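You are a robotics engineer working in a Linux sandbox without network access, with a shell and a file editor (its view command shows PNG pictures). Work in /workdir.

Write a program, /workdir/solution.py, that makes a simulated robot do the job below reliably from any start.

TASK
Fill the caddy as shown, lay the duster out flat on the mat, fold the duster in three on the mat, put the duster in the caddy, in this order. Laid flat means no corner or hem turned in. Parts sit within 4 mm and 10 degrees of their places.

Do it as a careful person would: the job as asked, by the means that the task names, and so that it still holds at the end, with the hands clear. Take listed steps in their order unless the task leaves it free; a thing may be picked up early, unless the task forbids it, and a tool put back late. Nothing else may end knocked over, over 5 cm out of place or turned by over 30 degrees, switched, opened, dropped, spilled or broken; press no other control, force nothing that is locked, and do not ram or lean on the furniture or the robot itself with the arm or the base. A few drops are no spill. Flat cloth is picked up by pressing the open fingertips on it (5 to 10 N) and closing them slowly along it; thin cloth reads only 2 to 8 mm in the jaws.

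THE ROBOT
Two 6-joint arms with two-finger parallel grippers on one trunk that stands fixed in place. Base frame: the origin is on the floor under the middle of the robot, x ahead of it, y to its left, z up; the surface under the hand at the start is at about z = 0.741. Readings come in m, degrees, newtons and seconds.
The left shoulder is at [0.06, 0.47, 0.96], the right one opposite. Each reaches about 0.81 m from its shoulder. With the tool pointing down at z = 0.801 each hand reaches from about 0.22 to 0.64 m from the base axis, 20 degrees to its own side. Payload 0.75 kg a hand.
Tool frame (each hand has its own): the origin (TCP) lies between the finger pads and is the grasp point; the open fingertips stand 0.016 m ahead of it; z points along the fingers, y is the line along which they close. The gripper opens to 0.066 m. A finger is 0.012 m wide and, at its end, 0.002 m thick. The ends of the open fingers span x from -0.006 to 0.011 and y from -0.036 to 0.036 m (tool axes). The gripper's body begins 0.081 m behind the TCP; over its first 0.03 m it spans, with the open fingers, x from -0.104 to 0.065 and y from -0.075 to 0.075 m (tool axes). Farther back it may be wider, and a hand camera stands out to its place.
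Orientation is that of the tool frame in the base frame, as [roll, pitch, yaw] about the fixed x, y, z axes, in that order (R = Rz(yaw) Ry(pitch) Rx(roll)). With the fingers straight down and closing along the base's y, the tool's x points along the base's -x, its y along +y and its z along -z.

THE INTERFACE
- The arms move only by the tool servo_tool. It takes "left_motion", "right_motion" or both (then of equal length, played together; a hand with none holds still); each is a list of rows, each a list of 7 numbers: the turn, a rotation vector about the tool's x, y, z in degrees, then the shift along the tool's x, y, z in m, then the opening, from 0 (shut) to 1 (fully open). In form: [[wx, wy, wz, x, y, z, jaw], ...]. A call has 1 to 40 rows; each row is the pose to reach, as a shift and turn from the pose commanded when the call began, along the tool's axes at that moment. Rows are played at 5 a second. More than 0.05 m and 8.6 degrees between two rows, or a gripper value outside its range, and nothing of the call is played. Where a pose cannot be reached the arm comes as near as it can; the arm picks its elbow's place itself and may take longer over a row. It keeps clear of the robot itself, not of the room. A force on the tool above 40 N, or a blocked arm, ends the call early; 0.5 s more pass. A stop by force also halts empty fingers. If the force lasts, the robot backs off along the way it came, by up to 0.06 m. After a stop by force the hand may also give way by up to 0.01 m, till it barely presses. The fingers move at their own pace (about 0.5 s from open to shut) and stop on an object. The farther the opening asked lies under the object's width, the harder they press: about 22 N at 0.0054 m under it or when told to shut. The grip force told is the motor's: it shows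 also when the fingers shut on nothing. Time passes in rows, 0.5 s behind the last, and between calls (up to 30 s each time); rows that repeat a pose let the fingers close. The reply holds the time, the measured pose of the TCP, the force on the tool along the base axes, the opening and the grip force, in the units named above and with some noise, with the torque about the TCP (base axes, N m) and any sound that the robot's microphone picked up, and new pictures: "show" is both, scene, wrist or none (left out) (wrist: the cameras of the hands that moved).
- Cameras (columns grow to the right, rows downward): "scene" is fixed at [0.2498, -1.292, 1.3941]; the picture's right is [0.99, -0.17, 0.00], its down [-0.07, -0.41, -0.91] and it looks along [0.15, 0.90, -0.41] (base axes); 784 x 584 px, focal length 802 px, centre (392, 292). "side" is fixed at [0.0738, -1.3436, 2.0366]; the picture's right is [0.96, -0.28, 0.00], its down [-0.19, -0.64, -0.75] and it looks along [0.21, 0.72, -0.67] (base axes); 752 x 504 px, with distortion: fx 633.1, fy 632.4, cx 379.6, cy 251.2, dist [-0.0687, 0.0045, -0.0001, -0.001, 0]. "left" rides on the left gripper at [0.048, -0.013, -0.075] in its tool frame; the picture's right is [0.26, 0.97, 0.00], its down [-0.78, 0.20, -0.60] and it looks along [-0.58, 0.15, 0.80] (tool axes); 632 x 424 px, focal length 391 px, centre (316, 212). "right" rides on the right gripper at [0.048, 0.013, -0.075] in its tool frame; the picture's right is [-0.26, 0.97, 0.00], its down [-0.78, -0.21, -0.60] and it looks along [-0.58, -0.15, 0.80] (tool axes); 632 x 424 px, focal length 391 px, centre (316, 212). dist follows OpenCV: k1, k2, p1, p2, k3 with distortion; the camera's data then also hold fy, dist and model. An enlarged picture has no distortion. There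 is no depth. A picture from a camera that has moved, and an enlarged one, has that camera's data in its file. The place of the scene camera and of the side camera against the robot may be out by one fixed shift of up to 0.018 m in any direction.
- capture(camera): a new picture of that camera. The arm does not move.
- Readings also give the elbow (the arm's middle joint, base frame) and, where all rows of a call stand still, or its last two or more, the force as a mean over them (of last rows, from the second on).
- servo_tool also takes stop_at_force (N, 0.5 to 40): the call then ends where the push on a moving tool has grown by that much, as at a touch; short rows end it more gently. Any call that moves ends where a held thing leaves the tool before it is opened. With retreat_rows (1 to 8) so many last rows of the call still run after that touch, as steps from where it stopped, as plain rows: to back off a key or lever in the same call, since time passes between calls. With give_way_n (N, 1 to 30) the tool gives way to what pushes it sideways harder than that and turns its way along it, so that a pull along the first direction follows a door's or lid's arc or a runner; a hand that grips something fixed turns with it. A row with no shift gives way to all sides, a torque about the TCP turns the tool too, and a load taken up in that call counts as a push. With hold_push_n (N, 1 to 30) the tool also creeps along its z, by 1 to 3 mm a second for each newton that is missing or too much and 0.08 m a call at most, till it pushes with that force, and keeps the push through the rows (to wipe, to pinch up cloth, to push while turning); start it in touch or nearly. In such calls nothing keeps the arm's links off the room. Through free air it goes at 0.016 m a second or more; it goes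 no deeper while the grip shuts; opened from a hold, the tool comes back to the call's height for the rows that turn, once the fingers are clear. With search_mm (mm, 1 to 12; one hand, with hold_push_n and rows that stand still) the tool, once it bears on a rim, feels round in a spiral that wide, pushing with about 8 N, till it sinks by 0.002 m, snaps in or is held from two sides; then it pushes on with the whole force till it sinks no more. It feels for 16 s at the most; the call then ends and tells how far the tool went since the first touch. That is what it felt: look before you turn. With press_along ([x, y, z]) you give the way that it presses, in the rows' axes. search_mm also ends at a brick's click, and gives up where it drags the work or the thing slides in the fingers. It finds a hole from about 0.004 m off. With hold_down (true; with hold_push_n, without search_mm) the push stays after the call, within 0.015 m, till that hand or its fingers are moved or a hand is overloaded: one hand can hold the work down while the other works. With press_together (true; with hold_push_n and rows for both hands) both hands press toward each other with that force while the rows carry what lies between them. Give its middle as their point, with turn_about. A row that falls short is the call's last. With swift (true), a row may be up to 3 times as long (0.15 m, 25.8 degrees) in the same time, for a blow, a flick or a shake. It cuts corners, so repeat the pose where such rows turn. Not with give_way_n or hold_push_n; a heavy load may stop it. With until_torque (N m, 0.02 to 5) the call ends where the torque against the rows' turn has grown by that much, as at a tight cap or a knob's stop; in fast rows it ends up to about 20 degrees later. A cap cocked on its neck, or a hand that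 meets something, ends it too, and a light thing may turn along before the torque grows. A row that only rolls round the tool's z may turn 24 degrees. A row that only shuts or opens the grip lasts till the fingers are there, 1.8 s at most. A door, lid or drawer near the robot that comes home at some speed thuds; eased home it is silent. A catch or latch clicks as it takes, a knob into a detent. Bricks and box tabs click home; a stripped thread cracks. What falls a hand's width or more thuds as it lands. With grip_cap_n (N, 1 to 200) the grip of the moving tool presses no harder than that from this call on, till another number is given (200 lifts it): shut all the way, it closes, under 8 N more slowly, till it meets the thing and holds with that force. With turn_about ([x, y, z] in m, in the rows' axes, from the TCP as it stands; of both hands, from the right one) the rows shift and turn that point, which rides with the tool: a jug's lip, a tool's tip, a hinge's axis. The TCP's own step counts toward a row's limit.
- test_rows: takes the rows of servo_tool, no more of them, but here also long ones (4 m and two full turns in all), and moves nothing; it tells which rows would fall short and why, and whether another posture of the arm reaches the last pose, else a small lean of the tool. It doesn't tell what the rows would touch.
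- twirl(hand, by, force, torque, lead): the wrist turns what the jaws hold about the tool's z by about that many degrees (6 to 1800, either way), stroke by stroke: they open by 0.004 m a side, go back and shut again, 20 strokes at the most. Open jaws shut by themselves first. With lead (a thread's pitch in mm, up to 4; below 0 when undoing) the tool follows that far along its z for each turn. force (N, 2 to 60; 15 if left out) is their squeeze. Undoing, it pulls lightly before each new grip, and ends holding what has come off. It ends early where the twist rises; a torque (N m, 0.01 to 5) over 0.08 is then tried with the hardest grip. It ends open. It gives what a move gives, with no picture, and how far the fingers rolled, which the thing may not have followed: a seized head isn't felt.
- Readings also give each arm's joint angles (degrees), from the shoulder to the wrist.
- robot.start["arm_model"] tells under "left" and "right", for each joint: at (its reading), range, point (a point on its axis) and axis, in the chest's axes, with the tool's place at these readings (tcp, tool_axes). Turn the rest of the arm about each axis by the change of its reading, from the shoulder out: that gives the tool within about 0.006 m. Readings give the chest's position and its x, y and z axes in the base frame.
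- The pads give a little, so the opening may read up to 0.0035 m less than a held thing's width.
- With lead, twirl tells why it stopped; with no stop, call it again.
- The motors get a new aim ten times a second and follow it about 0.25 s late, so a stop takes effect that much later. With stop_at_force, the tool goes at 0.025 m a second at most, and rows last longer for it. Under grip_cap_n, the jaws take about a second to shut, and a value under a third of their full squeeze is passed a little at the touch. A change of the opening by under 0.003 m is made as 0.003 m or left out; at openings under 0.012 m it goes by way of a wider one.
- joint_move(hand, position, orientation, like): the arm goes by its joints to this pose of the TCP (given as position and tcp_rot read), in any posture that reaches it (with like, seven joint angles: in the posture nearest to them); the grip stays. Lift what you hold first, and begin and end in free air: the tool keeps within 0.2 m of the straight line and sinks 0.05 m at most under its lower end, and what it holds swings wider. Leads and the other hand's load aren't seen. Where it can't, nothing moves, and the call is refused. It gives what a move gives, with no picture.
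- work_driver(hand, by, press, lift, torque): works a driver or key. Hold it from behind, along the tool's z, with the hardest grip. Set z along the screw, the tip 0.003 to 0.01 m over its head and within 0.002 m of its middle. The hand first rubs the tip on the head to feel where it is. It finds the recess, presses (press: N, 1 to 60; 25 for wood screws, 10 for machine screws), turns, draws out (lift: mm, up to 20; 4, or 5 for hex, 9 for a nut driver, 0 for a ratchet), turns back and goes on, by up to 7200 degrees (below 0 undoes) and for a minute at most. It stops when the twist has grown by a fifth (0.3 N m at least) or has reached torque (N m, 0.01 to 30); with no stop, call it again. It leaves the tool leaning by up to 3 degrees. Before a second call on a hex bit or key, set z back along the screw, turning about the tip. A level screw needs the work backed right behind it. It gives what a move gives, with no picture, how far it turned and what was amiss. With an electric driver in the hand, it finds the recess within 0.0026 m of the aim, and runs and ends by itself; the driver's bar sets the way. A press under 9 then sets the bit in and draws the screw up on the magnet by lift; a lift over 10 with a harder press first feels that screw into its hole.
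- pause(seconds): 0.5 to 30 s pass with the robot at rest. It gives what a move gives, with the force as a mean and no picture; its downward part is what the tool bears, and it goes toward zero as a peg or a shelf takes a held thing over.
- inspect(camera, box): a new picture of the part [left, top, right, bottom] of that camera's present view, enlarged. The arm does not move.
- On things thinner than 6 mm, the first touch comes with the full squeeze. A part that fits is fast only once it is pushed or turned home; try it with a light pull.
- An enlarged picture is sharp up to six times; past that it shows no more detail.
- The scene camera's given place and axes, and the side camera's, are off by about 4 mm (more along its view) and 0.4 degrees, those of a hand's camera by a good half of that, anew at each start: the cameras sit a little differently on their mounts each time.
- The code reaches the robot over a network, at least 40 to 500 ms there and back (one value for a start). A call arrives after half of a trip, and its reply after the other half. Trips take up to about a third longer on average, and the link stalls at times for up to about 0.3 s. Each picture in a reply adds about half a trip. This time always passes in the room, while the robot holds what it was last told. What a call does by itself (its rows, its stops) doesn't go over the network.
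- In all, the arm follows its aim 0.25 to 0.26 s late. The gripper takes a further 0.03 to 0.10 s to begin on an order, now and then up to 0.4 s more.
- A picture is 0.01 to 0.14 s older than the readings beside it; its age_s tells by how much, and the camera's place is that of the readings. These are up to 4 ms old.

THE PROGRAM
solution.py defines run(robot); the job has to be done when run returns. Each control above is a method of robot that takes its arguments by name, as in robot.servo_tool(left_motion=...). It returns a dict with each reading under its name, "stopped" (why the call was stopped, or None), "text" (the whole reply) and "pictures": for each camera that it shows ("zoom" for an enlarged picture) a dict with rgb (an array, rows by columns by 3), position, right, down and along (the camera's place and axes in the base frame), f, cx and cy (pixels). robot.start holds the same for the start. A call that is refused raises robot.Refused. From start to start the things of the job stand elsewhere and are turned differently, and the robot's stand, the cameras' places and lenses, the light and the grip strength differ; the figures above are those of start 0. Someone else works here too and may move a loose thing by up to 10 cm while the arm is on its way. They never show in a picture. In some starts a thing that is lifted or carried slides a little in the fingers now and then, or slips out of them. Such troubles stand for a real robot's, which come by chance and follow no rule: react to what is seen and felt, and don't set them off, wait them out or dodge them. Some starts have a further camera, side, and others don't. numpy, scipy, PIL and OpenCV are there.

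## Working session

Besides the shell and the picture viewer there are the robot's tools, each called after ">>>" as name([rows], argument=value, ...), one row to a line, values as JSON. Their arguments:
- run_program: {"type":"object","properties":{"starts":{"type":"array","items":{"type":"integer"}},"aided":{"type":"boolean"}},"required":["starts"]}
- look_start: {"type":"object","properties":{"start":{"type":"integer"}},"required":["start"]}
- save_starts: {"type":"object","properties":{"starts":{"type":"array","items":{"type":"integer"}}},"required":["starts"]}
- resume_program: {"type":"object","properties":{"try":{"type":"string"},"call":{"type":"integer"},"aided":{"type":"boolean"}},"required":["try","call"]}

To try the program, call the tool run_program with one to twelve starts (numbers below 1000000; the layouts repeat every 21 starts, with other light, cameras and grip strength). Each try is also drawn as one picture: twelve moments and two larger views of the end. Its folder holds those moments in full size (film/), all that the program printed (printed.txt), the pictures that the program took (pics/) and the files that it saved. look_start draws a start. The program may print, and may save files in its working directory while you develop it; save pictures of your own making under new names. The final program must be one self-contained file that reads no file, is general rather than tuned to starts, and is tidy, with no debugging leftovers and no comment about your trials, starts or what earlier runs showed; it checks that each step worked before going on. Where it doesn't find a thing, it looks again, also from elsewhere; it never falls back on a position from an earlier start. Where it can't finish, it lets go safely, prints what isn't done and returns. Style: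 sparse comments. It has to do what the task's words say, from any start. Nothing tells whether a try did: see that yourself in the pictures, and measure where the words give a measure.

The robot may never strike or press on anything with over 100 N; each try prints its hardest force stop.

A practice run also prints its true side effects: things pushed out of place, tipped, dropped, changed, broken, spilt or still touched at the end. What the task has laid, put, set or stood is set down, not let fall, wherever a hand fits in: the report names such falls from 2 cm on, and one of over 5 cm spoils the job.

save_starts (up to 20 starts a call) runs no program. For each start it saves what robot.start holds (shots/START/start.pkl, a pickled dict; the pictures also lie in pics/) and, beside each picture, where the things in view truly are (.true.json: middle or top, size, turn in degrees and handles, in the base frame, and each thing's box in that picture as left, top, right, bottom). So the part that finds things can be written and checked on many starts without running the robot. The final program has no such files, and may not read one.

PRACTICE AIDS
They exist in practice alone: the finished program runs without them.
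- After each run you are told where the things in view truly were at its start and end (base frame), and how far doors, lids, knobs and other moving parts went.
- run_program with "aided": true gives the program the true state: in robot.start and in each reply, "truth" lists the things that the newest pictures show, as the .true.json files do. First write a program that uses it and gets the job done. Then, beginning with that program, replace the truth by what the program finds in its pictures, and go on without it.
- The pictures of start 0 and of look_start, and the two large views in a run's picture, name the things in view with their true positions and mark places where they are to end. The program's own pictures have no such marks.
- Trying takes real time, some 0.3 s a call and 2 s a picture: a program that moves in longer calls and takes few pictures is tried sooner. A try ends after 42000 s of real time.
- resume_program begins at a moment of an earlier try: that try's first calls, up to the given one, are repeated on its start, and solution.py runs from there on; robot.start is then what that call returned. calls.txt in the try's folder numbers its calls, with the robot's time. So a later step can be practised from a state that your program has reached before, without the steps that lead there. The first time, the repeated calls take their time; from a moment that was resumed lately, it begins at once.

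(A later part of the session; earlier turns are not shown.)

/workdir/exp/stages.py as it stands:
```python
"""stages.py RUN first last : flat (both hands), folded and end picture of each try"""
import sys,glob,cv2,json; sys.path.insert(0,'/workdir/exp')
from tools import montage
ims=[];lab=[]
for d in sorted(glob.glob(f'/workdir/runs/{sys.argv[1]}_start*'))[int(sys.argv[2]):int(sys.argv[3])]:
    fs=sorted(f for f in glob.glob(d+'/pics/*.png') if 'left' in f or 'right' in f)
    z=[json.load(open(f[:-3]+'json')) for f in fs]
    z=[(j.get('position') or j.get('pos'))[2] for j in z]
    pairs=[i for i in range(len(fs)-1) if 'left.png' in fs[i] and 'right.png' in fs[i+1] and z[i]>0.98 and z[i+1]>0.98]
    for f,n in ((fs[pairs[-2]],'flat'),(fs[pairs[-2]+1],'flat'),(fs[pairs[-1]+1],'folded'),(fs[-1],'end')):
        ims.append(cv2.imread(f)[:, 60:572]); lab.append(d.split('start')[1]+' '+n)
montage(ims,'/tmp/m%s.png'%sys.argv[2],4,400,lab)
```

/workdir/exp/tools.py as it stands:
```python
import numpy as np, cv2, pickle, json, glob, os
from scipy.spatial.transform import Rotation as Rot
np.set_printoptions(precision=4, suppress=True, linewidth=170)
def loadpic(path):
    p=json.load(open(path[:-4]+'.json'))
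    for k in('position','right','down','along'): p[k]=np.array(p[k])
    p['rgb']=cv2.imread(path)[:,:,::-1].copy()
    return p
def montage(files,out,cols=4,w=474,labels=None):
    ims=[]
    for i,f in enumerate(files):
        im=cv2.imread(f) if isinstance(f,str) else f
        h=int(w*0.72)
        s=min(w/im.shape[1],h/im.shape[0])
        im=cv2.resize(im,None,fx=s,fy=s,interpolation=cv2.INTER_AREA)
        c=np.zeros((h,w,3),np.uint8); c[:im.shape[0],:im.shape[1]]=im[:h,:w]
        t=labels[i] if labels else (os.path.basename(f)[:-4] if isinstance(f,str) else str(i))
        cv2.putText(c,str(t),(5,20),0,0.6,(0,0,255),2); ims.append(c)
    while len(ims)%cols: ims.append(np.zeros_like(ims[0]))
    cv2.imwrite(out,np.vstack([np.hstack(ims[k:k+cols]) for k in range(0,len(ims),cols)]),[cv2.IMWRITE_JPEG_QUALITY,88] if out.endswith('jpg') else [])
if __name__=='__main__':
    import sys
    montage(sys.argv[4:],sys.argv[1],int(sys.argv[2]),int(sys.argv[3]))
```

>>> run_program(starts=[246,247,248,249,250,251,252,253,254,255,256,257])

```text
start 246: the program ran to its end; ended at 713 s after 455 calls; force stops 0; side effects: none; picture: runs/043_start246/film.png
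truly, at the start (base frame, m): caddy middle [0.523, -0.412, 0.755], turned -88.0 degrees; beeswax tin middle [0.315, 0.243, 0.757], turned 66.0 degrees; cork rubbing block middle [0.401, 0.4, 0.758], turned 92.0 degrees; pale filler stick middle [0.412, 0.272, 0.765], turned 22.0 degrees; dark filler stick middle [0.291, 0.318, 0.765], turned -12.0 degrees; small oil bottle middle [0.352, 0.32, 0.781], turned -61.0 degrees; duster middle [0.584, 0.328, 0.752], its own corners [[0.463, 0.431, 0.741], [0.512, 0.21, 0.746], [0.683, 0.261, 0.742], [0.676, 0.43, 0.742]], 51% lying open; mat top [0.49, -0.035, 0.743], turned -90.0 degrees; caddy top [0.524, -0.444, 0.746], turned -88.0 degrees
truly, at the end (base frame, m): caddy middle [0.517, -0.419, 0.755], turned -86.0 degrees; beeswax tin middle [0.392, -0.359, 0.771], turned -9.0 degrees; cork rubbing block middle [0.46, -0.355, 0.772], turned -86.0 degrees; pale filler stick middle [0.516, -0.351, 0.779], turned -63.0 degrees; dark filler stick middle [0.567, -0.347, 0.779], turned -94.0 degrees; small oil bottle middle [0.63, -0.343, 0.795], turned -148.0 degrees; duster middle [0.515, -0.455, 0.75], its own corners [[0.647, -0.412, 0.76], [0.385, -0.414, 0.763], [0.382, -0.491, 0.747], [0.641, -0.488, 0.746]], 36% lying open; mat top [0.49, -0.035, 0.743], turned -90.0 degrees; caddy top [0.519, -0.451, 0.746], turned -86.0 degrees; forked post middle [0.38, -0.611, 0.75], turned 0.0 degrees; model slat middle [0.548, -0.55, 0.745], turned 0.0 degrees; crest rail middle [0.548, -0.606, 0.747], turned 0.0 degrees
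the cork block did not go in
done

start 247: the program ran to its end; ended at 529 s after 370 calls; force stops 0; side effects: none; picture: runs/043_start247/film.png
truly, at the start (base frame, m): caddy middle [0.535, -0.302, 0.755], turned -85.0 degrees; beeswax tin middle [0.497, 0.37, 0.757], turned 126.0 degrees; cork rubbing block middle [0.456, 0.465, 0.758], turned -60.0 degrees; pale filler stick middle [0.392, 0.466, 0.765], turned 135.0 degrees; dark filler stick middle [0.411, 0.355, 0.765], turned -60.0 degrees; small oil bottle middle [0.369, 0.41, 0.781], turned -8.0 degrees; duster middle [0.634, 0.428, 0.752], its own corners [[0.513, 0.531, 0.741], [0.562, 0.31, 0.746], [0.733, 0.361, 0.742], [0.726, 0.53, 0.742]], 51% lying open; mat top [0.54, 0.065, 0.743], turned -90.0 degrees; caddy top [0.538, -0.334, 0.746], turned -85.0 degrees
truly, at the end (base frame, m): caddy middle [0.529, -0.311, 0.755], turned -84.0 degrees; beeswax tin middle [0.403, -0.256, 0.771], turned 35.0 degrees; cork rubbing block middle [0.471, -0.249, 0.772], turned -84.0 degrees; pale filler stick middle [0.526, -0.243, 0.779], turned 32.0 degrees; dark filler stick middle [0.576, -0.237, 0.779], turned -146.0 degrees; small oil bottle middle [0.639, -0.23, 0.795], turned -99.0 degrees; duster middle [0.532, -0.354, 0.752], its own corners [[0.673, -0.314, 0.766], [0.421, -0.313, 0.777], [0.396, -0.391, 0.747], [0.655, -0.392, 0.747]], 33% lying open; mat top [0.54, 0.065, 0.743], turned -90.0 degrees; caddy top [0.533, -0.343, 0.746], turned -84.0 degrees; forked post middle [0.43, -0.511, 0.75], turned 0.0 degrees; model slat middle [0.598, -0.45, 0.745], turned 0.0 degrees; model leg middle [0.418, -0.683, 0.768], turned -88.0 degrees; crest rail middle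 [0.598, -0.506, 0.747], turned 0.0 degrees; cherry plank middle [0.598, -0.56, 0.752], turned 0.0 degrees
the cork block is not where it was
done

start 248: the program ran to its end; ended at 432 s after 310 calls; force stops 0; side effects: none; picture: runs/043_start248/film.png
truly, at the start (base frame, m): caddy middle [0.494, -0.401, 0.755], turned -89.0 degrees; beeswax tin middle [0.312, 0.356, 0.757], turned 91.0 degrees; cork rubbing block middle [0.38, 0.299, 0.758], turned -93.0 degrees; pale filler stick middle [0.296, 0.048, 0.765], turned 66.0 degrees; dark filler stick middle [0.388, 0.412, 0.765], turned -123.0 degrees; small oil bottle middle [0.438, 0.292, 0.781], turned 58.0 degrees; duster middle [0.589, 0.278, 0.742], its own corners [[0.438, 0.409, 0.741], [0.449, 0.142, 0.744], [0.726, 0.147, 0.754], [0.716, 0.425, 0.741]], 100% lying open; mat top [0.49, -0.035, 0.743], turned -90.0 degrees; caddy top [0.495, -0.433, 0.746], turned -89.0 degrees
truly, at the end (base frame, m): caddy middle [0.483, -0.407, 0.755], turned -87.0 degrees; beeswax tin middle [0.36, -0.345, 0.771], turned 2.0 degrees; cork rubbing block middle [0.428, -0.341, 0.772], turned 92.0 degrees; pale filler stick middle [0.484, -0.339, 0.779], turned 12.0 degrees; dark filler stick middle [0.534, -0.337, 0.779], turned 137.0 degrees; small oil bottle middle [0.598, -0.334, 0.795], turned -28.0 degrees; duster middle [0.466, -0.43, 0.752], its own corners [[0.613, -0.379, 0.761], [0.352, -0.407, 0.775], [0.329, -0.472, 0.762], [0.595, -0.446, 0.746]], 34% lying open; mat top [0.49, -0.035, 0.743], turned -90.0 degrees; caddy top [0.485, -0.439, 0.746], turned -87.0 degrees; forked post middle [0.38, -0.611, 0.75], turned 0.0 degrees; model slat middle [0.548, -0.55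, 0.745], turned 0.0 degrees; model leg middle [0.36, -0.717, 0.768], turned -93.0 degrees; crest rail middle [0.548, -0.606, 0.747], turned 0.0 degrees
done

start 249: the program ran to its end; ended at 544 s after 382 calls; force stops 0; side effects: none; picture: runs/043_start249/film.png
truly, at the start (base frame, m): caddy middle [0.507, -0.416, 0.755], turned -91.0 degrees; beeswax tin middle [0.449, 0.296, 0.757], turned 118.0 degrees; cork rubbing block middle [0.337, 0.372, 0.758], turned -78.0 degrees; pale filler stick middle [0.37, 0.242, 0.765], turned -157.0 degrees; dark filler stick middle [0.362, 0.296, 0.765], turned -167.0 degrees; small oil bottle middle [0.31, 0.281, 0.781], turned -166.0 degrees; duster middle [0.591, 0.274, 0.743], its own corners [[0.444, 0.41, 0.742], [0.444, 0.143, 0.744], [0.724, 0.135, 0.749], [0.726, 0.415, 0.748]], 98% lying open; mat top [0.49, -0.035, 0.743], turned -90.0 degrees; caddy top [0.507, -0.448, 0.746], turned -91.0 degrees
truly, at the end (base frame, m): caddy middle [0.504, -0.426, 0.755], turned -90.0 degrees; beeswax tin middle [0.385, -0.359, 0.771], turned 24.0 degrees; cork rubbing block middle [0.452, -0.358, 0.772], turned 90.0 degrees; pale filler stick middle [0.508, -0.358, 0.779], turned 119.0 degrees; dark filler stick middle [0.558, -0.357, 0.779], turned 102.0 degrees; small oil bottle middle [0.622, -0.357, 0.795], turned 115.0 degrees; duster middle [0.508, -0.467, 0.751], its own corners [[0.356, -0.439, 0.764], [0.366, -0.482, 0.756], [0.638, -0.521, 0.76], [0.619, -0.424, 0.747]], 37% lying open; mat top [0.49, -0.035, 0.743], turned -90.0 degrees; caddy top [0.505, -0.458, 0.746], turned -90.0 degrees; forked post middle [0.38, -0.611, 0.75], turned 0.0 degrees; model slat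 middle [0.548, -0.55, 0.745], turned 0.0 degrees; model leg middle [0.36, -0.717, 0.768], turned -93.0 degrees; crest rail middle [0.548, -0.606, 0.747], turned 0.0 degrees
the duster slipped
done

start 250: the program ran to its end; ended at 403 s after 289 calls; force stops 0; side effects: none; picture: runs/043_start250/film.png
truly, at the start (base frame, m): caddy middle [0.525, -0.418, 0.755], turned -90.0 degrees; beeswax tin middle [0.372, 0.385, 0.757], turned 88.0 degrees; cork rubbing block middle [0.409, 0.317, 0.758], turned 162.0 degrees; pale filler stick middle [0.292, 0.088, 0.765], turned -67.0 degrees; dark filler stick middle [0.307, 0.228, 0.765], turned 31.0 degrees; small oil bottle middle [0.351, 0.305, 0.781], turned 4.0 degrees; duster middle [0.579, 0.309, 0.741], its own corners [[0.44, 0.455, 0.74], [0.43, 0.176, 0.744], [0.713, 0.167, 0.741], [0.718, 0.447, 0.741]], 100% lying open; mat top [0.49, -0.035, 0.743], turned -90.0 degrees; caddy top [0.525, -0.45, 0.746], turned -90.0 degrees
truly, at the end (base frame, m): caddy middle [0.519, -0.426, 0.755], turned -88.0 degrees; beeswax tin middle [0.397, -0.361, 0.771], turned -11.0 degrees; cork rubbing block middle [0.464, -0.36, 0.772], turned 92.0 degrees; pale filler stick middle [0.521, -0.357, 0.779], turned -133.0 degrees; dark filler stick middle [0.571, -0.356, 0.779], turned -18.0 degrees; small oil bottle middle [0.635, -0.354, 0.795], turned -84.0 degrees; duster middle [0.524, -0.447, 0.752], its own corners [[0.653, -0.401, 0.772], [0.393, -0.418, 0.771], [0.395, -0.49, 0.747], [0.637, -0.487, 0.747]], 34% lying open; mat top [0.49, -0.035, 0.743], turned -90.0 degrees; caddy top [0.52, -0.458, 0.746], turned -88.0 degrees; forked post middle [0.38, -0.611, 0.75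], turned 0.0 degrees; model slat middle [0.548, -0.55, 0.745], turned 0.0 degrees; model leg middle [0.36, -0.717, 0.768], turned -93.0 degrees; crest rail middle [0.548, -0.606, 0.747], turned 0.0 degrees
done

start 251: the program ran to its end; ended at 464 s after 336 calls; force stops 0; side effects: none; picture: runs/043_start251/film.png
truly, at the start (base frame, m): caddy middle [0.496, -0.414, 0.755], turned -91.0 degrees; beeswax tin middle [0.309, 0.28, 0.757], turned -20.0 degrees; cork rubbing block middle [0.439, 0.361, 0.759], turned -8.0 degrees; pale filler stick middle [0.359, 0.349, 0.765], turned 167.0 degrees; dark filler stick middle [0.442, 0.309, 0.766], turned -122.0 degrees; small oil bottle middle [0.406, 0.236, 0.781], turned -40.0 degrees; duster middle [0.575, 0.289, 0.741], its own corners [[0.43, 0.431, 0.741], [0.43, 0.157, 0.744], [0.712, 0.149, 0.741], [0.712, 0.429, 0.741]], 100% lying open; mat top [0.49, -0.035, 0.743], turned -90.0 degrees; caddy top [0.496, -0.446, 0.746], turned -91.0 degrees
truly, at the end (base frame, m): caddy middle [0.491, -0.419, 0.755], turned -91.0 degrees; beeswax tin middle [0.371, -0.349, 0.771], turned -99.0 degrees; cork rubbing block middle [0.439, -0.35, 0.772], turned -91.0 degrees; pale filler stick middle [0.496, -0.351, 0.779], turned 71.0 degrees; dark filler stick middle [0.546, -0.351, 0.779], turned 176.0 degrees; small oil bottle middle [0.61, -0.351, 0.795], turned -121.0 degrees; duster middle [0.479, -0.437, 0.752], its own corners [[0.62, -0.386, 0.772], [0.357, -0.405, 0.751], [0.36, -0.492, 0.752], [0.579, -0.48, 0.749]], 34% lying open; mat top [0.49, -0.035, 0.743], turned -90.0 degrees; caddy top [0.49, -0.451, 0.746], turned -91.0 degrees; forked post middle [0.38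, -0.611, 0.75], turned 0.0 degrees; model slat middle [0.548, -0.55, 0.745], turned 0.0 degrees; model leg middle [0.36, -0.717, 0.768], turned -93.0 degrees; crest rail middle [0.548, -0.606, 0.747], turned 0.0 degrees
the beeswax tin is not in the hand
done

start 252: the program ran to its end; ended at 573 s after 356 calls; force stops 0; side effects: none; picture: runs/043_start252/film.png
truly, at the start (base frame, m): caddy middle [0.471, -0.412, 0.755], turned -93.0 degrees; beeswax tin middle [0.324, 0.375, 0.757], turned -14.0 degrees; cork rubbing block middle [0.424, 0.381, 0.758], turned 55.0 degrees; pale filler stick middle [0.43, 0.326, 0.765], turned -123.0 degrees; dark filler stick middle [0.293, 0.109, 0.765], turned 13.0 degrees; small oil bottle middle [0.322, 0.284, 0.781], turned -58.0 degrees; duster middle [0.59, 0.303, 0.742], its own corners [[0.45, 0.453, 0.74], [0.44, 0.173, 0.744], [0.722, 0.158, 0.741], [0.733, 0.436, 0.743]], 100% lying open; mat top [0.49, -0.035, 0.743], turned -90.0 degrees; caddy top [0.469, -0.444, 0.746], turned -93.0 degrees
truly, at the end (base frame, m): caddy middle [0.459, -0.422, 0.755], turned -92.0 degrees; beeswax tin middle [0.341, -0.35, 0.771], turned -113.0 degrees; cork rubbing block middle [0.409, -0.352, 0.772], turned -92.0 degrees; pale filler stick middle [0.465, -0.354, 0.779], turned 169.0 degrees; dark filler stick middle [0.515, -0.356, 0.779], turned -49.0 degrees; small oil bottle middle [0.58, -0.358, 0.795], turned -141.0 degrees; duster middle [0.454, -0.445, 0.751], its own corners [[0.598, -0.399, 0.766], [0.339, -0.397, 0.756], [0.33, -0.478, 0.747], [0.568, -0.468, 0.747]], 38% lying open; mat top [0.49, -0.035, 0.743], turned -90.0 degrees; caddy top [0.458, -0.454, 0.746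], turned -92.0 degrees; forked post middle [0.38, -0.611, 0.75], turned 0.0 degrees; model slat middle [0.548, -0.55, 0.745], turned 0.0 degrees; model leg middle [0.36, -0.717, 0.768], turned -93.0 degrees; crest rail middle [0.548, -0.606, 0.747], turned 0.0 degrees
the duster's corner is not where it was
done

start 253: the program ran to its end; ended at 456 s after 342 calls; force stops 0; side effects: none; picture: runs/043_start253/film.png
truly, at the start (base frame, m): caddy middle [0.428, -0.366, 0.755], turned -91.0 degrees; beeswax tin middle [0.372, 0.317, 0.757], turned -152.0 degrees; cork rubbing block middle [0.358, 0.399, 0.758], turned 89.0 degrees; pale filler stick middle [0.318, 0.439, 0.765], turned 110.0 degrees; dark filler stick middle [0.273, 0.319, 0.765], turned -7.0 degrees; small oil bottle middle [0.281, 0.382, 0.781], turned -141.0 degrees; duster middle [0.534, 0.378, 0.752], its own corners [[0.413, 0.481, 0.741], [0.462, 0.26, 0.746], [0.633, 0.311, 0.742], [0.626, 0.48, 0.742]], 51% lying open; mat top [0.44, 0.015, 0.743], turned -90.0 degrees; caddy top [0.428, -0.398, 0.746], turned -91.0 degrees; leaflet middle [0.769, 0.22, 0.873], turned -90.0 degrees
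truly, at the end (base frame, m): caddy middle [0.429, -0.376, 0.755], turned -88.0 degrees; beeswax tin middle [0.307, -0.312, 0.771], turned 116.0 degrees; cork rubbing block middle [0.375, -0.31, 0.772], turned -89.0 degrees; pale filler stick middle [0.431, -0.307, 0.779], turned -4.0 degrees; dark filler stick middle [0.481, -0.306, 0.779], turned -91.0 degrees; small oil bottle middle [0.545, -0.304, 0.795], turned 123.0 degrees; duster middle [0.431, -0.407, 0.753], its own corners [[0.563, -0.34, 0.751], [0.296, -0.371, 0.752], [0.298, -0.443, 0.749], [0.475, -0.43, 0.747]], 36% lying open; mat top [0.44, 0.015, 0.743], turned -90.0 degrees; caddy top [0.43, -0.408, 0.746], turned -88.0 degrees; forked post middle [0.33, -0.561, 0.75], turned 0.0 degrees; model slat middle [0.498, -0.5, 0.745], turned 0.0 degrees; crest rail middle [0.498, -0.556, 0.747], turned 0.0 degrees; model leg middle [0.31, -0.667, 0.768], turned -93.0 degrees; cherry plank middle [0.498, -0.61, 0.752], turned 0.0 degrees; dark plank middle [0.498, -0.653, 0.752], turned 0.0 degrees; model leg middle [0.318, -0.733, 0.768], turned -88.0 degrees
done

start 254: the program ran to its end; ended at 512 s after 364 calls; force stops 0; side effects: none; picture: runs/043_start254/film.png
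truly, at the start (base frame, m): caddy middle [0.431, -0.354, 0.755], turned -91.0 degrees; beeswax tin middle [0.295, 0.369, 0.757], turned -100.0 degrees; cork rubbing block middle [0.305, 0.453, 0.758], turned -177.0 degrees; pale filler stick middle [0.378, 0.318, 0.765], turned 72.0 degrees; dark filler stick middle [0.311, 0.298, 0.765], turned 113.0 degrees; small oil bottle middle [0.364, 0.408, 0.781], turned 61.0 degrees; duster middle [0.534, 0.378, 0.752], its own corners [[0.413, 0.481, 0.741], [0.462, 0.26, 0.746], [0.633, 0.311, 0.742], [0.626, 0.48, 0.742]], 51% lying open; mat top [0.44, 0.015, 0.743], turned -90.0 degrees; caddy top [0.431, -0.386, 0.746], turned -91.0 degrees; leaflet middle [0.769, 0.22, 0.873], turned -90.0 degrees
truly, at the end (base frame, m): caddy middle [0.421, -0.368, 0.755], turned -90.0 degrees; beeswax tin middle [0.3, -0.3, 0.771], turned 157.0 degrees; cork rubbing block middle [0.369, -0.3, 0.772], turned 89.0 degrees; pale filler stick middle [0.425, -0.299, 0.779], turned -26.0 degrees; dark filler stick middle [0.475, -0.299, 0.779], turned 27.0 degrees; small oil bottle middle [0.539, -0.299, 0.795], turned -47.0 degrees; duster middle [0.426, -0.404, 0.751], its own corners [[0.567, -0.344, 0.747], [0.296, -0.347, 0.756], [0.288, -0.409, 0.747], [0.556, -0.457, 0.748]], 37% lying open; mat top [0.44, 0.015, 0.743], turned -90.0 degrees; caddy top [0.421, -0.4, 0.746], turned -90.0 degrees; forked post middle [0.33, -0.561, 0.75], turned 0.0 degrees; model slat middle [0.498, -0.5, 0.745], turned 0.0 degrees; crest rail middle [0.498, -0.556, 0.747], turned 0.0 degrees; model leg middle [0.31, -0.667, 0.768], turned -93.0 degrees; cherry plank middle [0.498, -0.61, 0.752], turned 0.0 degrees; dark plank middle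 [0.498, -0.653, 0.752], turned 0.0 degrees; model leg middle [0.318, -0.733, 0.768], turned -88.0 degrees
the beeswax tin is not in the hand
done

start 255: the program ran to its end; ended at 462 s after 340 calls; force stops 0; side effects: none; picture: runs/043_start255/film.png
truly, at the start (base frame, m): caddy middle [0.425, -0.35, 0.755], turned -87.0 degrees; beeswax tin middle [0.327, 0.356, 0.757], turned -75.0 degrees; cork rubbing block middle [0.395, 0.435, 0.758], turned 137.0 degrees; pale filler stick middle [0.427, 0.336, 0.765], turned 91.0 degrees; dark filler stick middle [0.429, 0.278, 0.765], turned -4.0 degrees; small oil bottle middle [0.274, 0.291, 0.781], turned 145.0 degrees; duster middle [0.534, 0.378, 0.752], its own corners [[0.413, 0.481, 0.741], [0.462, 0.26, 0.746], [0.633, 0.311, 0.742], [0.626, 0.48, 0.742]], 51% lying open; mat top [0.44, 0.015, 0.743], turned -90.0 degrees; caddy top [0.427, -0.382, 0.746], turned -87.0 degrees
truly, at the end (base frame, m): caddy middle [0.419, -0.357, 0.755], turned -87.0 degrees; beeswax tin middle [0.295, -0.296, 0.771], turned -168.0 degrees; cork rubbing block middle [0.363, -0.292, 0.772], turned 93.0 degrees; pale filler stick middle [0.419, -0.288, 0.779], turned -5.0 degrees; dark filler stick middle [0.469, -0.286, 0.779], turned -93.0 degrees; small oil bottle middle [0.533, -0.282, 0.795], turned 68.0 degrees; duster middle [0.411, -0.388, 0.752], its own corners [[0.543, -0.318, 0.751], [0.295, -0.37, 0.779], [0.268, -0.424, 0.747], [0.544, -0.436, 0.751]], 39% lying open; mat top [0.44, 0.015, 0.743], turned -90.0 degrees; caddy top [0.421, -0.389, 0.746], turned -87.0 degrees; forked post middle [0.33, -0.561, 0.75], turned 0.0 degrees; model slat middle [0.498, -0.5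, 0.745], turned 0.0 degrees; crest rail middle [0.498, -0.556, 0.747], turned 0.0 degrees; model leg middle [0.31, -0.667, 0.768], turned -93.0 degrees; cherry plank middle [0.498, -0.61, 0.752], turned 0.0 degrees; dark plank middle [0.498, -0.653, 0.752], turned 0.0 degrees; model leg middle [0.318, -0.733, 0.768], turned -88.0 degrees
done

start 256: the program ran to its end; ended at 447 s after 330 calls; force stops 0; side effects: none; picture: runs/043_start256/film.png
truly, at the start (base frame, m): caddy middle [0.515, -0.253, 0.755], turned -85.0 degrees; beeswax tin middle [0.365, 0.569, 0.757], turned -173.0 degrees; cork rubbing block middle [0.443, 0.508, 0.759], turned -127.0 degrees; pale filler stick middle [0.425, 0.432, 0.765], turned 39.0 degrees; dark filler stick middle [0.289, 0.3, 0.765], turned -56.0 degrees; small oil bottle middle [0.354, 0.451, 0.781], turned 31.0 degrees; duster middle [0.579, 0.453, 0.741], its own corners [[0.43, 0.59, 0.741], [0.438, 0.312, 0.744], [0.721, 0.32, 0.741], [0.71, 0.599, 0.741]], 100% lying open; mat top [0.49, 0.115, 0.743], turned -90.0 degrees; caddy top [0.518, -0.285, 0.746], turned -85.0 degrees
truly, at the end (base frame, m): caddy middle [0.515, -0.261, 0.755], turned -83.0 degrees; beeswax tin middle [0.388, -0.209, 0.771], turned 57.0 degrees; cork rubbing block middle [0.455, -0.201, 0.772], turned 97.0 degrees; pale filler stick middle [0.511, -0.193, 0.779], turned -65.0 degrees; dark filler stick middle [0.56, -0.186, 0.779], turned -139.0 degrees; small oil bottle middle [0.624, -0.178, 0.795], turned -83.0 degrees; duster middle [0.512, -0.298, 0.751], its own corners [[0.65, -0.25, 0.769], [0.394, -0.262, 0.763], [0.39, -0.36, 0.747], [0.649, -0.277, 0.747]], 35% lying open; mat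 top [0.49, 0.115, 0.743], turned -90.0 degrees; caddy top [0.519, -0.293, 0.746], turned -83.0 degrees; forked post middle [0.38, -0.461, 0.75], turned 0.0 degrees; model leg middle [0.36, -0.567, 0.768], turned -93.0 degrees; model slat middle [0.548, -0.4, 0.745], turned 0.0 degrees; model leg middle [0.368, -0.633, 0.768], turned -88.0 degrees; crest rail middle [0.548, -0.456, 0.747], turned 0.0 degrees; cherry plank middle [0.548, -0.51, 0.752], turned 0.0 degrees; dark plank middle [0.548, -0.553, 0.752], turned 0.0 degrees
done

start 257: the program ran to its end; ended at 458 s after 326 calls; force stops 0; side effects: none; picture: runs/043_start257/film.png
truly, at the start (base frame, m): caddy middle [0.456, -0.353, 0.755], turned -90.0 degrees; beeswax tin middle [0.279, 0.394, 0.757], turned -93.0 degrees; cork rubbing block middle [0.391, 0.412, 0.758], turned -155.0 degrees; pale filler stick middle [0.342, 0.356, 0.765], turned -103.0 degrees; dark filler stick middle [0.369, 0.461, 0.765], turned 94.0 degrees; small oil bottle middle [0.395, 0.309, 0.781], turned 165.0 degrees; duster middle [0.539, 0.307, 0.743], its own corners [[0.41, 0.464, 0.741], [0.379, 0.205, 0.744], [0.656, 0.151, 0.741], [0.681, 0.429, 0.762]], 98% lying open; mat top [0.44, 0.015, 0.743], turned -90.0 degrees; caddy top [0.456, -0.385, 0.746], turned -90.0 degrees
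truly, at the end (base frame, m): caddy middle [0.449, -0.361, 0.755], turned -88.0 degrees; beeswax tin middle [0.326, -0.297, 0.771], turned 168.0 degrees; cork rubbing block middle [0.395, -0.295, 0.772], turned 91.0 degrees; pale filler stick middle [0.451, -0.293, 0.779], turned 159.0 degrees; dark filler stick middle [0.501, -0.292, 0.779], turned 8.0 degrees; small oil bottle middle [0.565, -0.29, 0.795], turned 74.0 degrees; duster middle [0.441, -0.378, 0.753], its own corners [[0.572, -0.324, 0.771], [0.314, -0.374, 0.778], [0.328, -0.428, 0.747], [0.559, -0.365, 0.747]], 34% lying open; mat top [0.44, 0.015, 0.743], turned -90.0 degrees; caddy top [0.45, -0.393, 0.746], turned -88.0 degrees; forked post middle [0.33, -0.561, 0.75], turned 0.0 degrees; model slat middle [0.498, -0.5, 0.745], turned 0.0 degrees; crest rail middle [0.498, -0.556, 0.747], turned 0.0 degrees; model leg middle [0.31, -0.667, 0.768], turned -93.0 degrees; cherry plank middle [0.498, -0.61, 0.752], turned 0.0 degrees; dark plank middle [0.498, -0.653, 0.752], turned 0.0 degrees; model leg middle [0.318, -0.733, 0.768], turned -88.0 degrees
done
```

```bash
cd /workdir; python exp/stages.py 043 0 4; python exp/stages.py 043 4 8; python exp/stages.py 043 8 12
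```

```text
(no output)
```

View /tmp/m0.png

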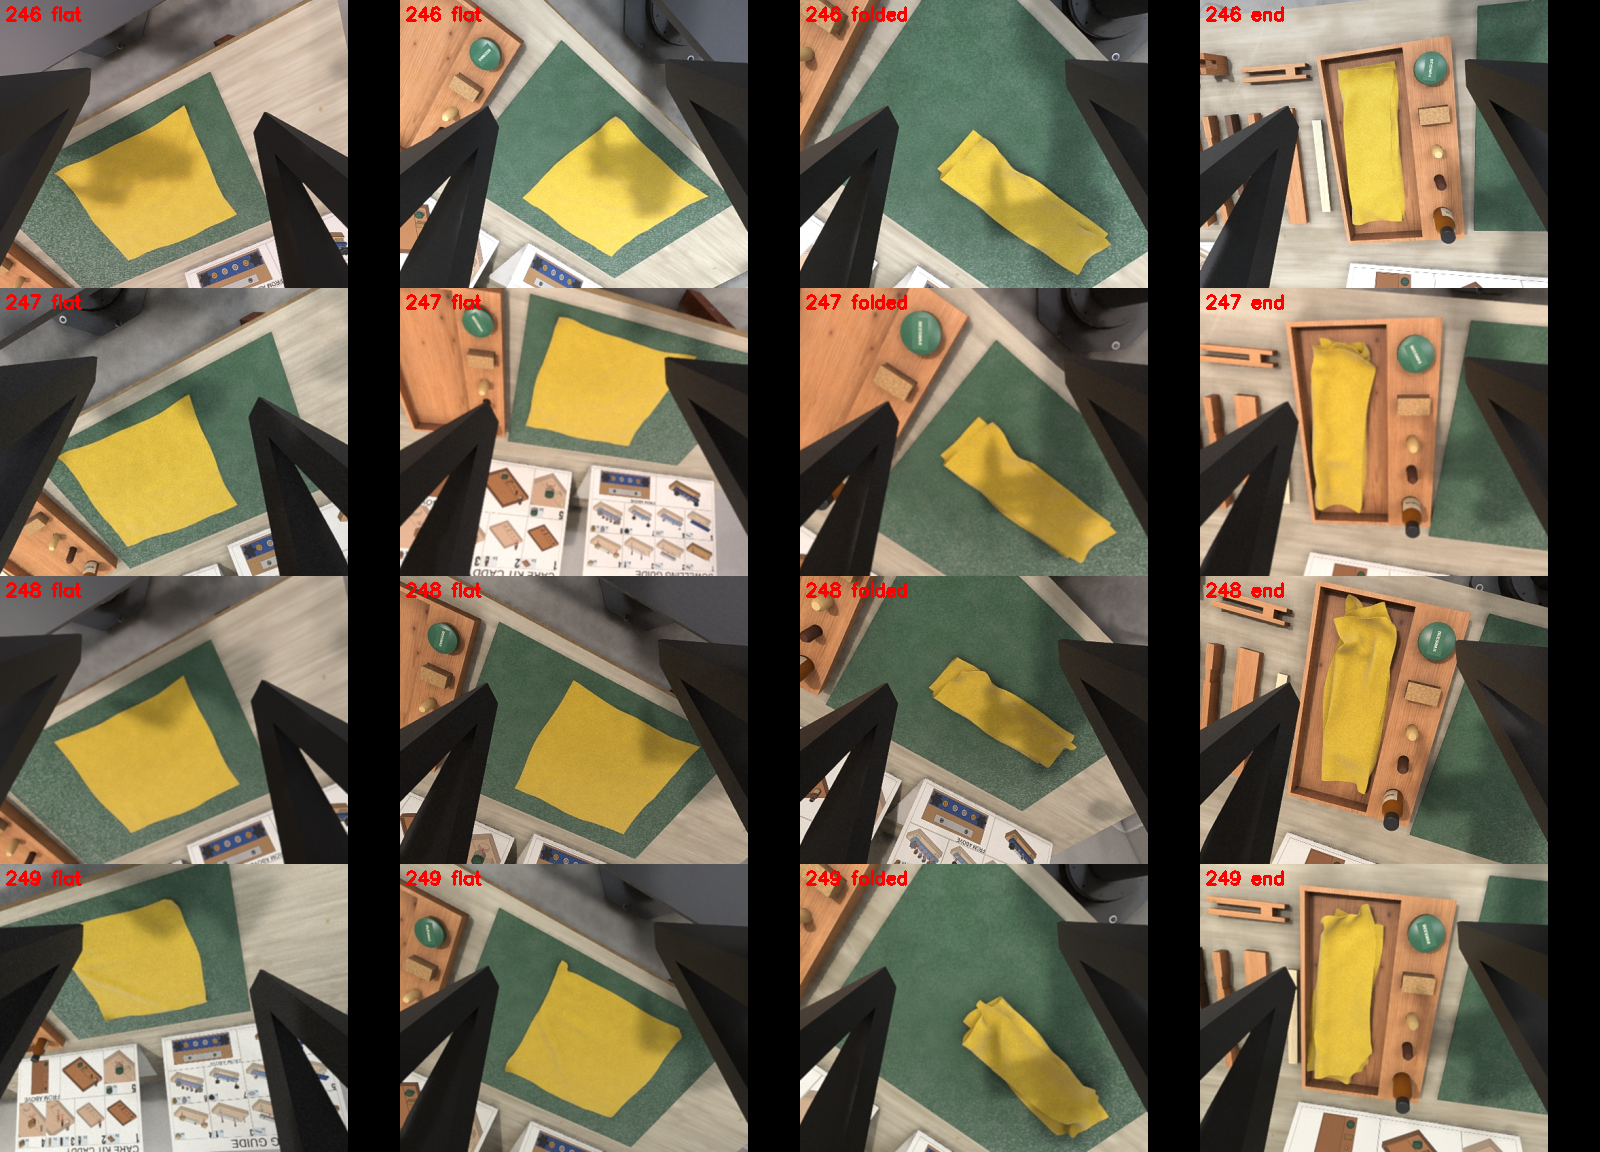

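View /tmp/m4.png

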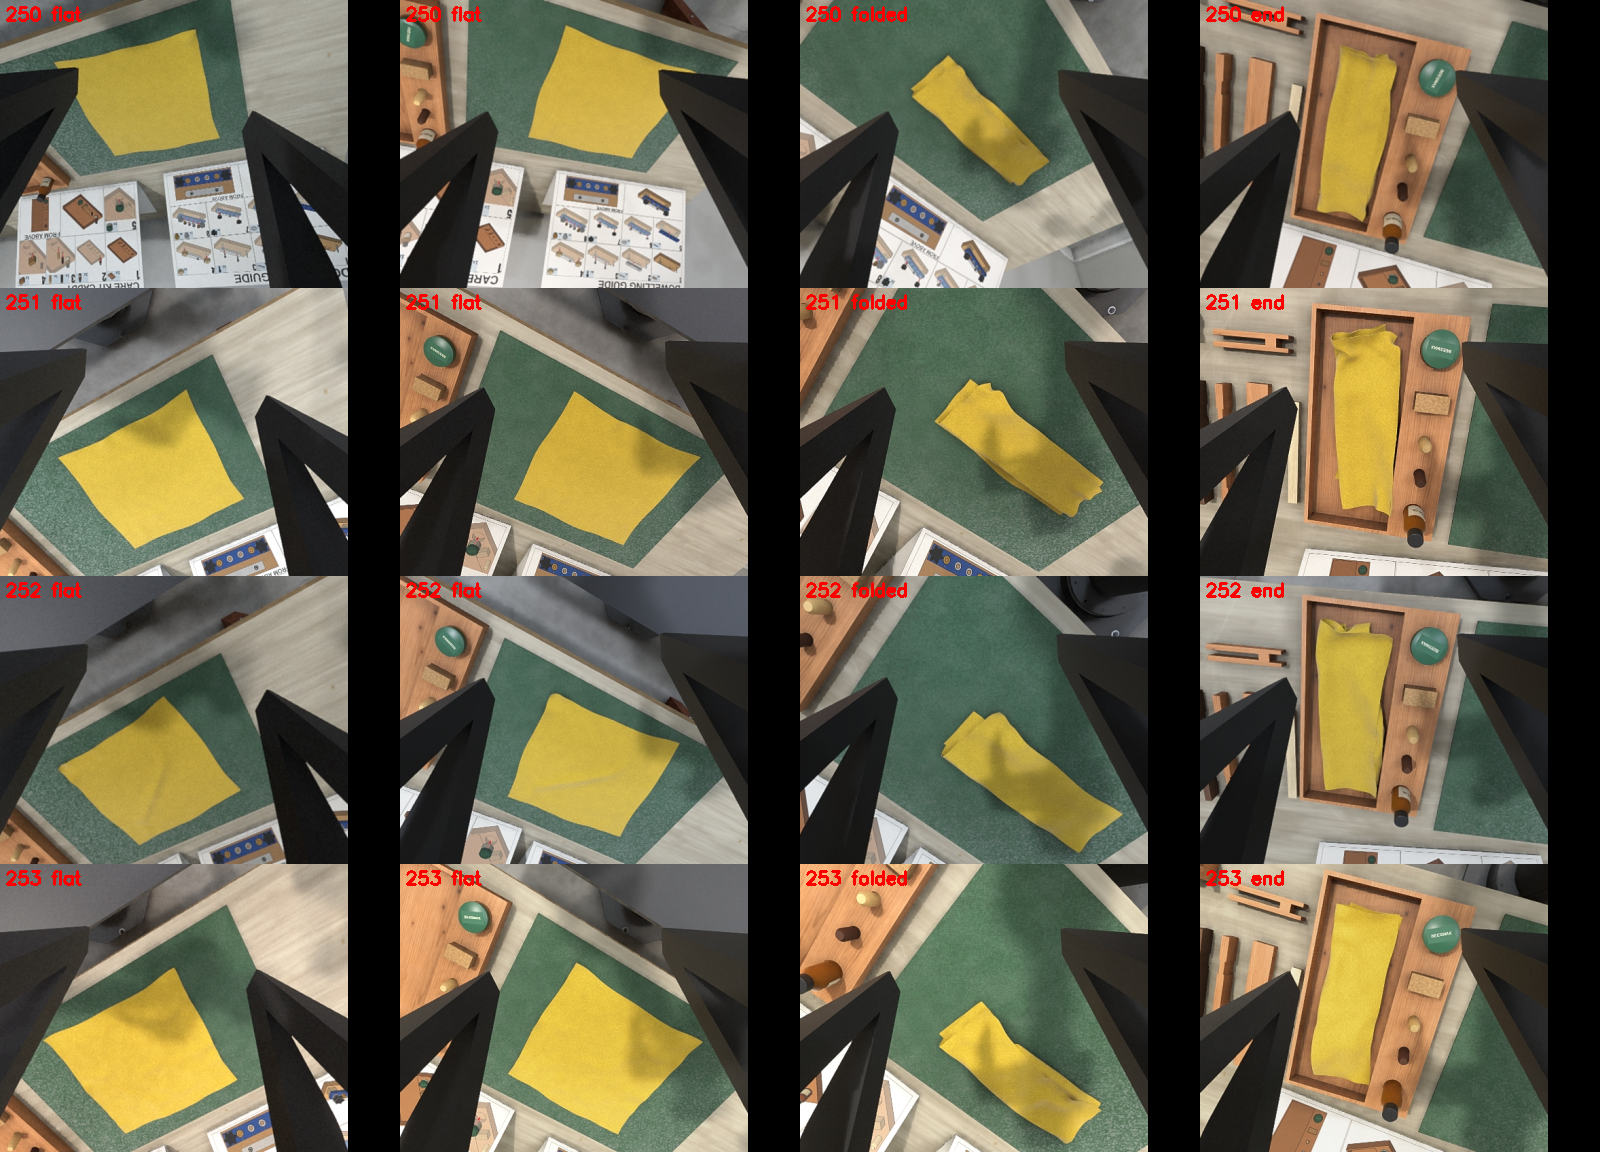

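View /tmp/m8.png

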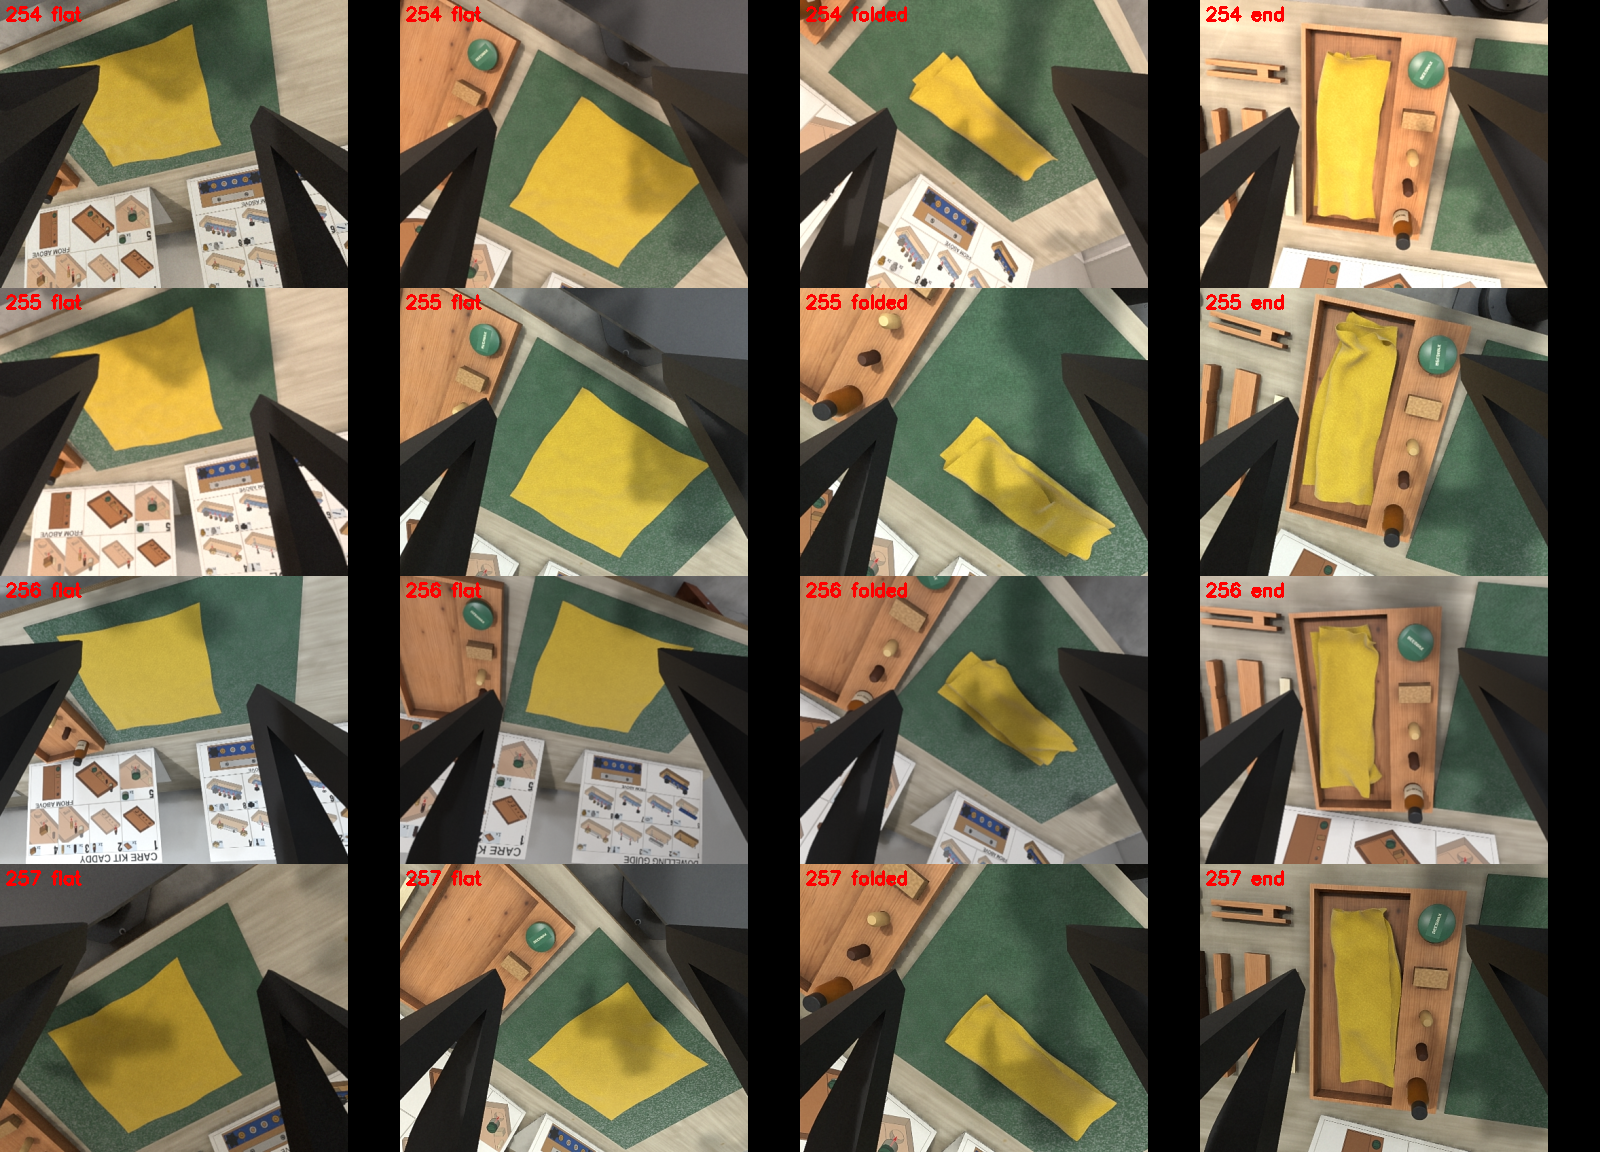

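```bash
cd /workdir && for s in 249 252 251 254; do echo $s; ls runs/043_start$s/pics/*.png | xargs -n1 basename | sed 's/.png//' | tail -n 42 | tr '\n' ' '; echo; done
```

```text
249
189_right 192_left 195_left 202_left 211_right 214_right 218_right 221_right 241_right 243_left 246_left 255_left 264_right 267_right 273_right 277_right 298_right 300_left 302_left 303_right 305_left 306_right 323_left 324_right 326_left 327_right 337_left 354_left 355_right 365_left 366_right 368_left 369_right 384_left 385_right 387_left 388_right 405_left 406_right 408_right 411_right 427_right 
252
144_left 153_left 162_right 166_right 171_right 175_right 193_right 196_left 198_left 207_left 216_right 219_right 225_right 229_right 248_right 250_left 253_left 259_left 268_right 271_right 275_right 278_right 302_right 304_left 313_left 314_right 323_left 324_right 326_left 327_right 335_left 345_left 346_right 357_left 358_right 360_left 361_right 380_left 381_right 384_right 386_right 401_right 
251
138_left 148_right 151_right 157_right 161_right 179_right 181_left 183_left 192_left 201_right 205_right 211_right 214_right 235_right 237_left 239_left 248_left 257_right 259_right 264_right 272_right 274_right 276_left 278_left 281_right 284_right 289_right 292_right 316_right 318_left 320_left 330_left 331_right 338_left 339_right 342_left 343_right 358_left 359_right 361_right 363_right 379_right 
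254
154_right 161_right 164_right 184_right 186_left 190_left 197_left 206_right 209_right 215_right 219_right 239_right 241_left 243_left 256_right 258_right 261_left 263_left 265_left 272_left 280_right 283_right 290_right 293_right 315_right 318_left 320_left 322_left 336_left 337_right 339_left 340_right 355_left 356_right 359_left 360_right 369_left 385_left 386_right 388_right 391_right 407_right 
```

```bash
cd /workdir && P=runs/043_start; python exp/tools.py /tmp/m.png 4 400 ${P}249/pics/{302_left,323_left,324_right,326_left,327_right,337_left,354_left,355_right,365_left,366_right,384_left,385_right}.png ${P}252/pics/{323_left,324_right,326_left,327_right,345_left,346_right,357_left,358_right}.png;  python exp/tools.py /tmp/m2.png 5 320 ${P}251/pics/{248_left,257_right,259_right,264_right,272_right,274_right,276_left,278_left,281_right,284_right}.png ${P}254/pics/{241_left,243_left,256_right,261_left,263_left}.png
```

```text
(no output)
```

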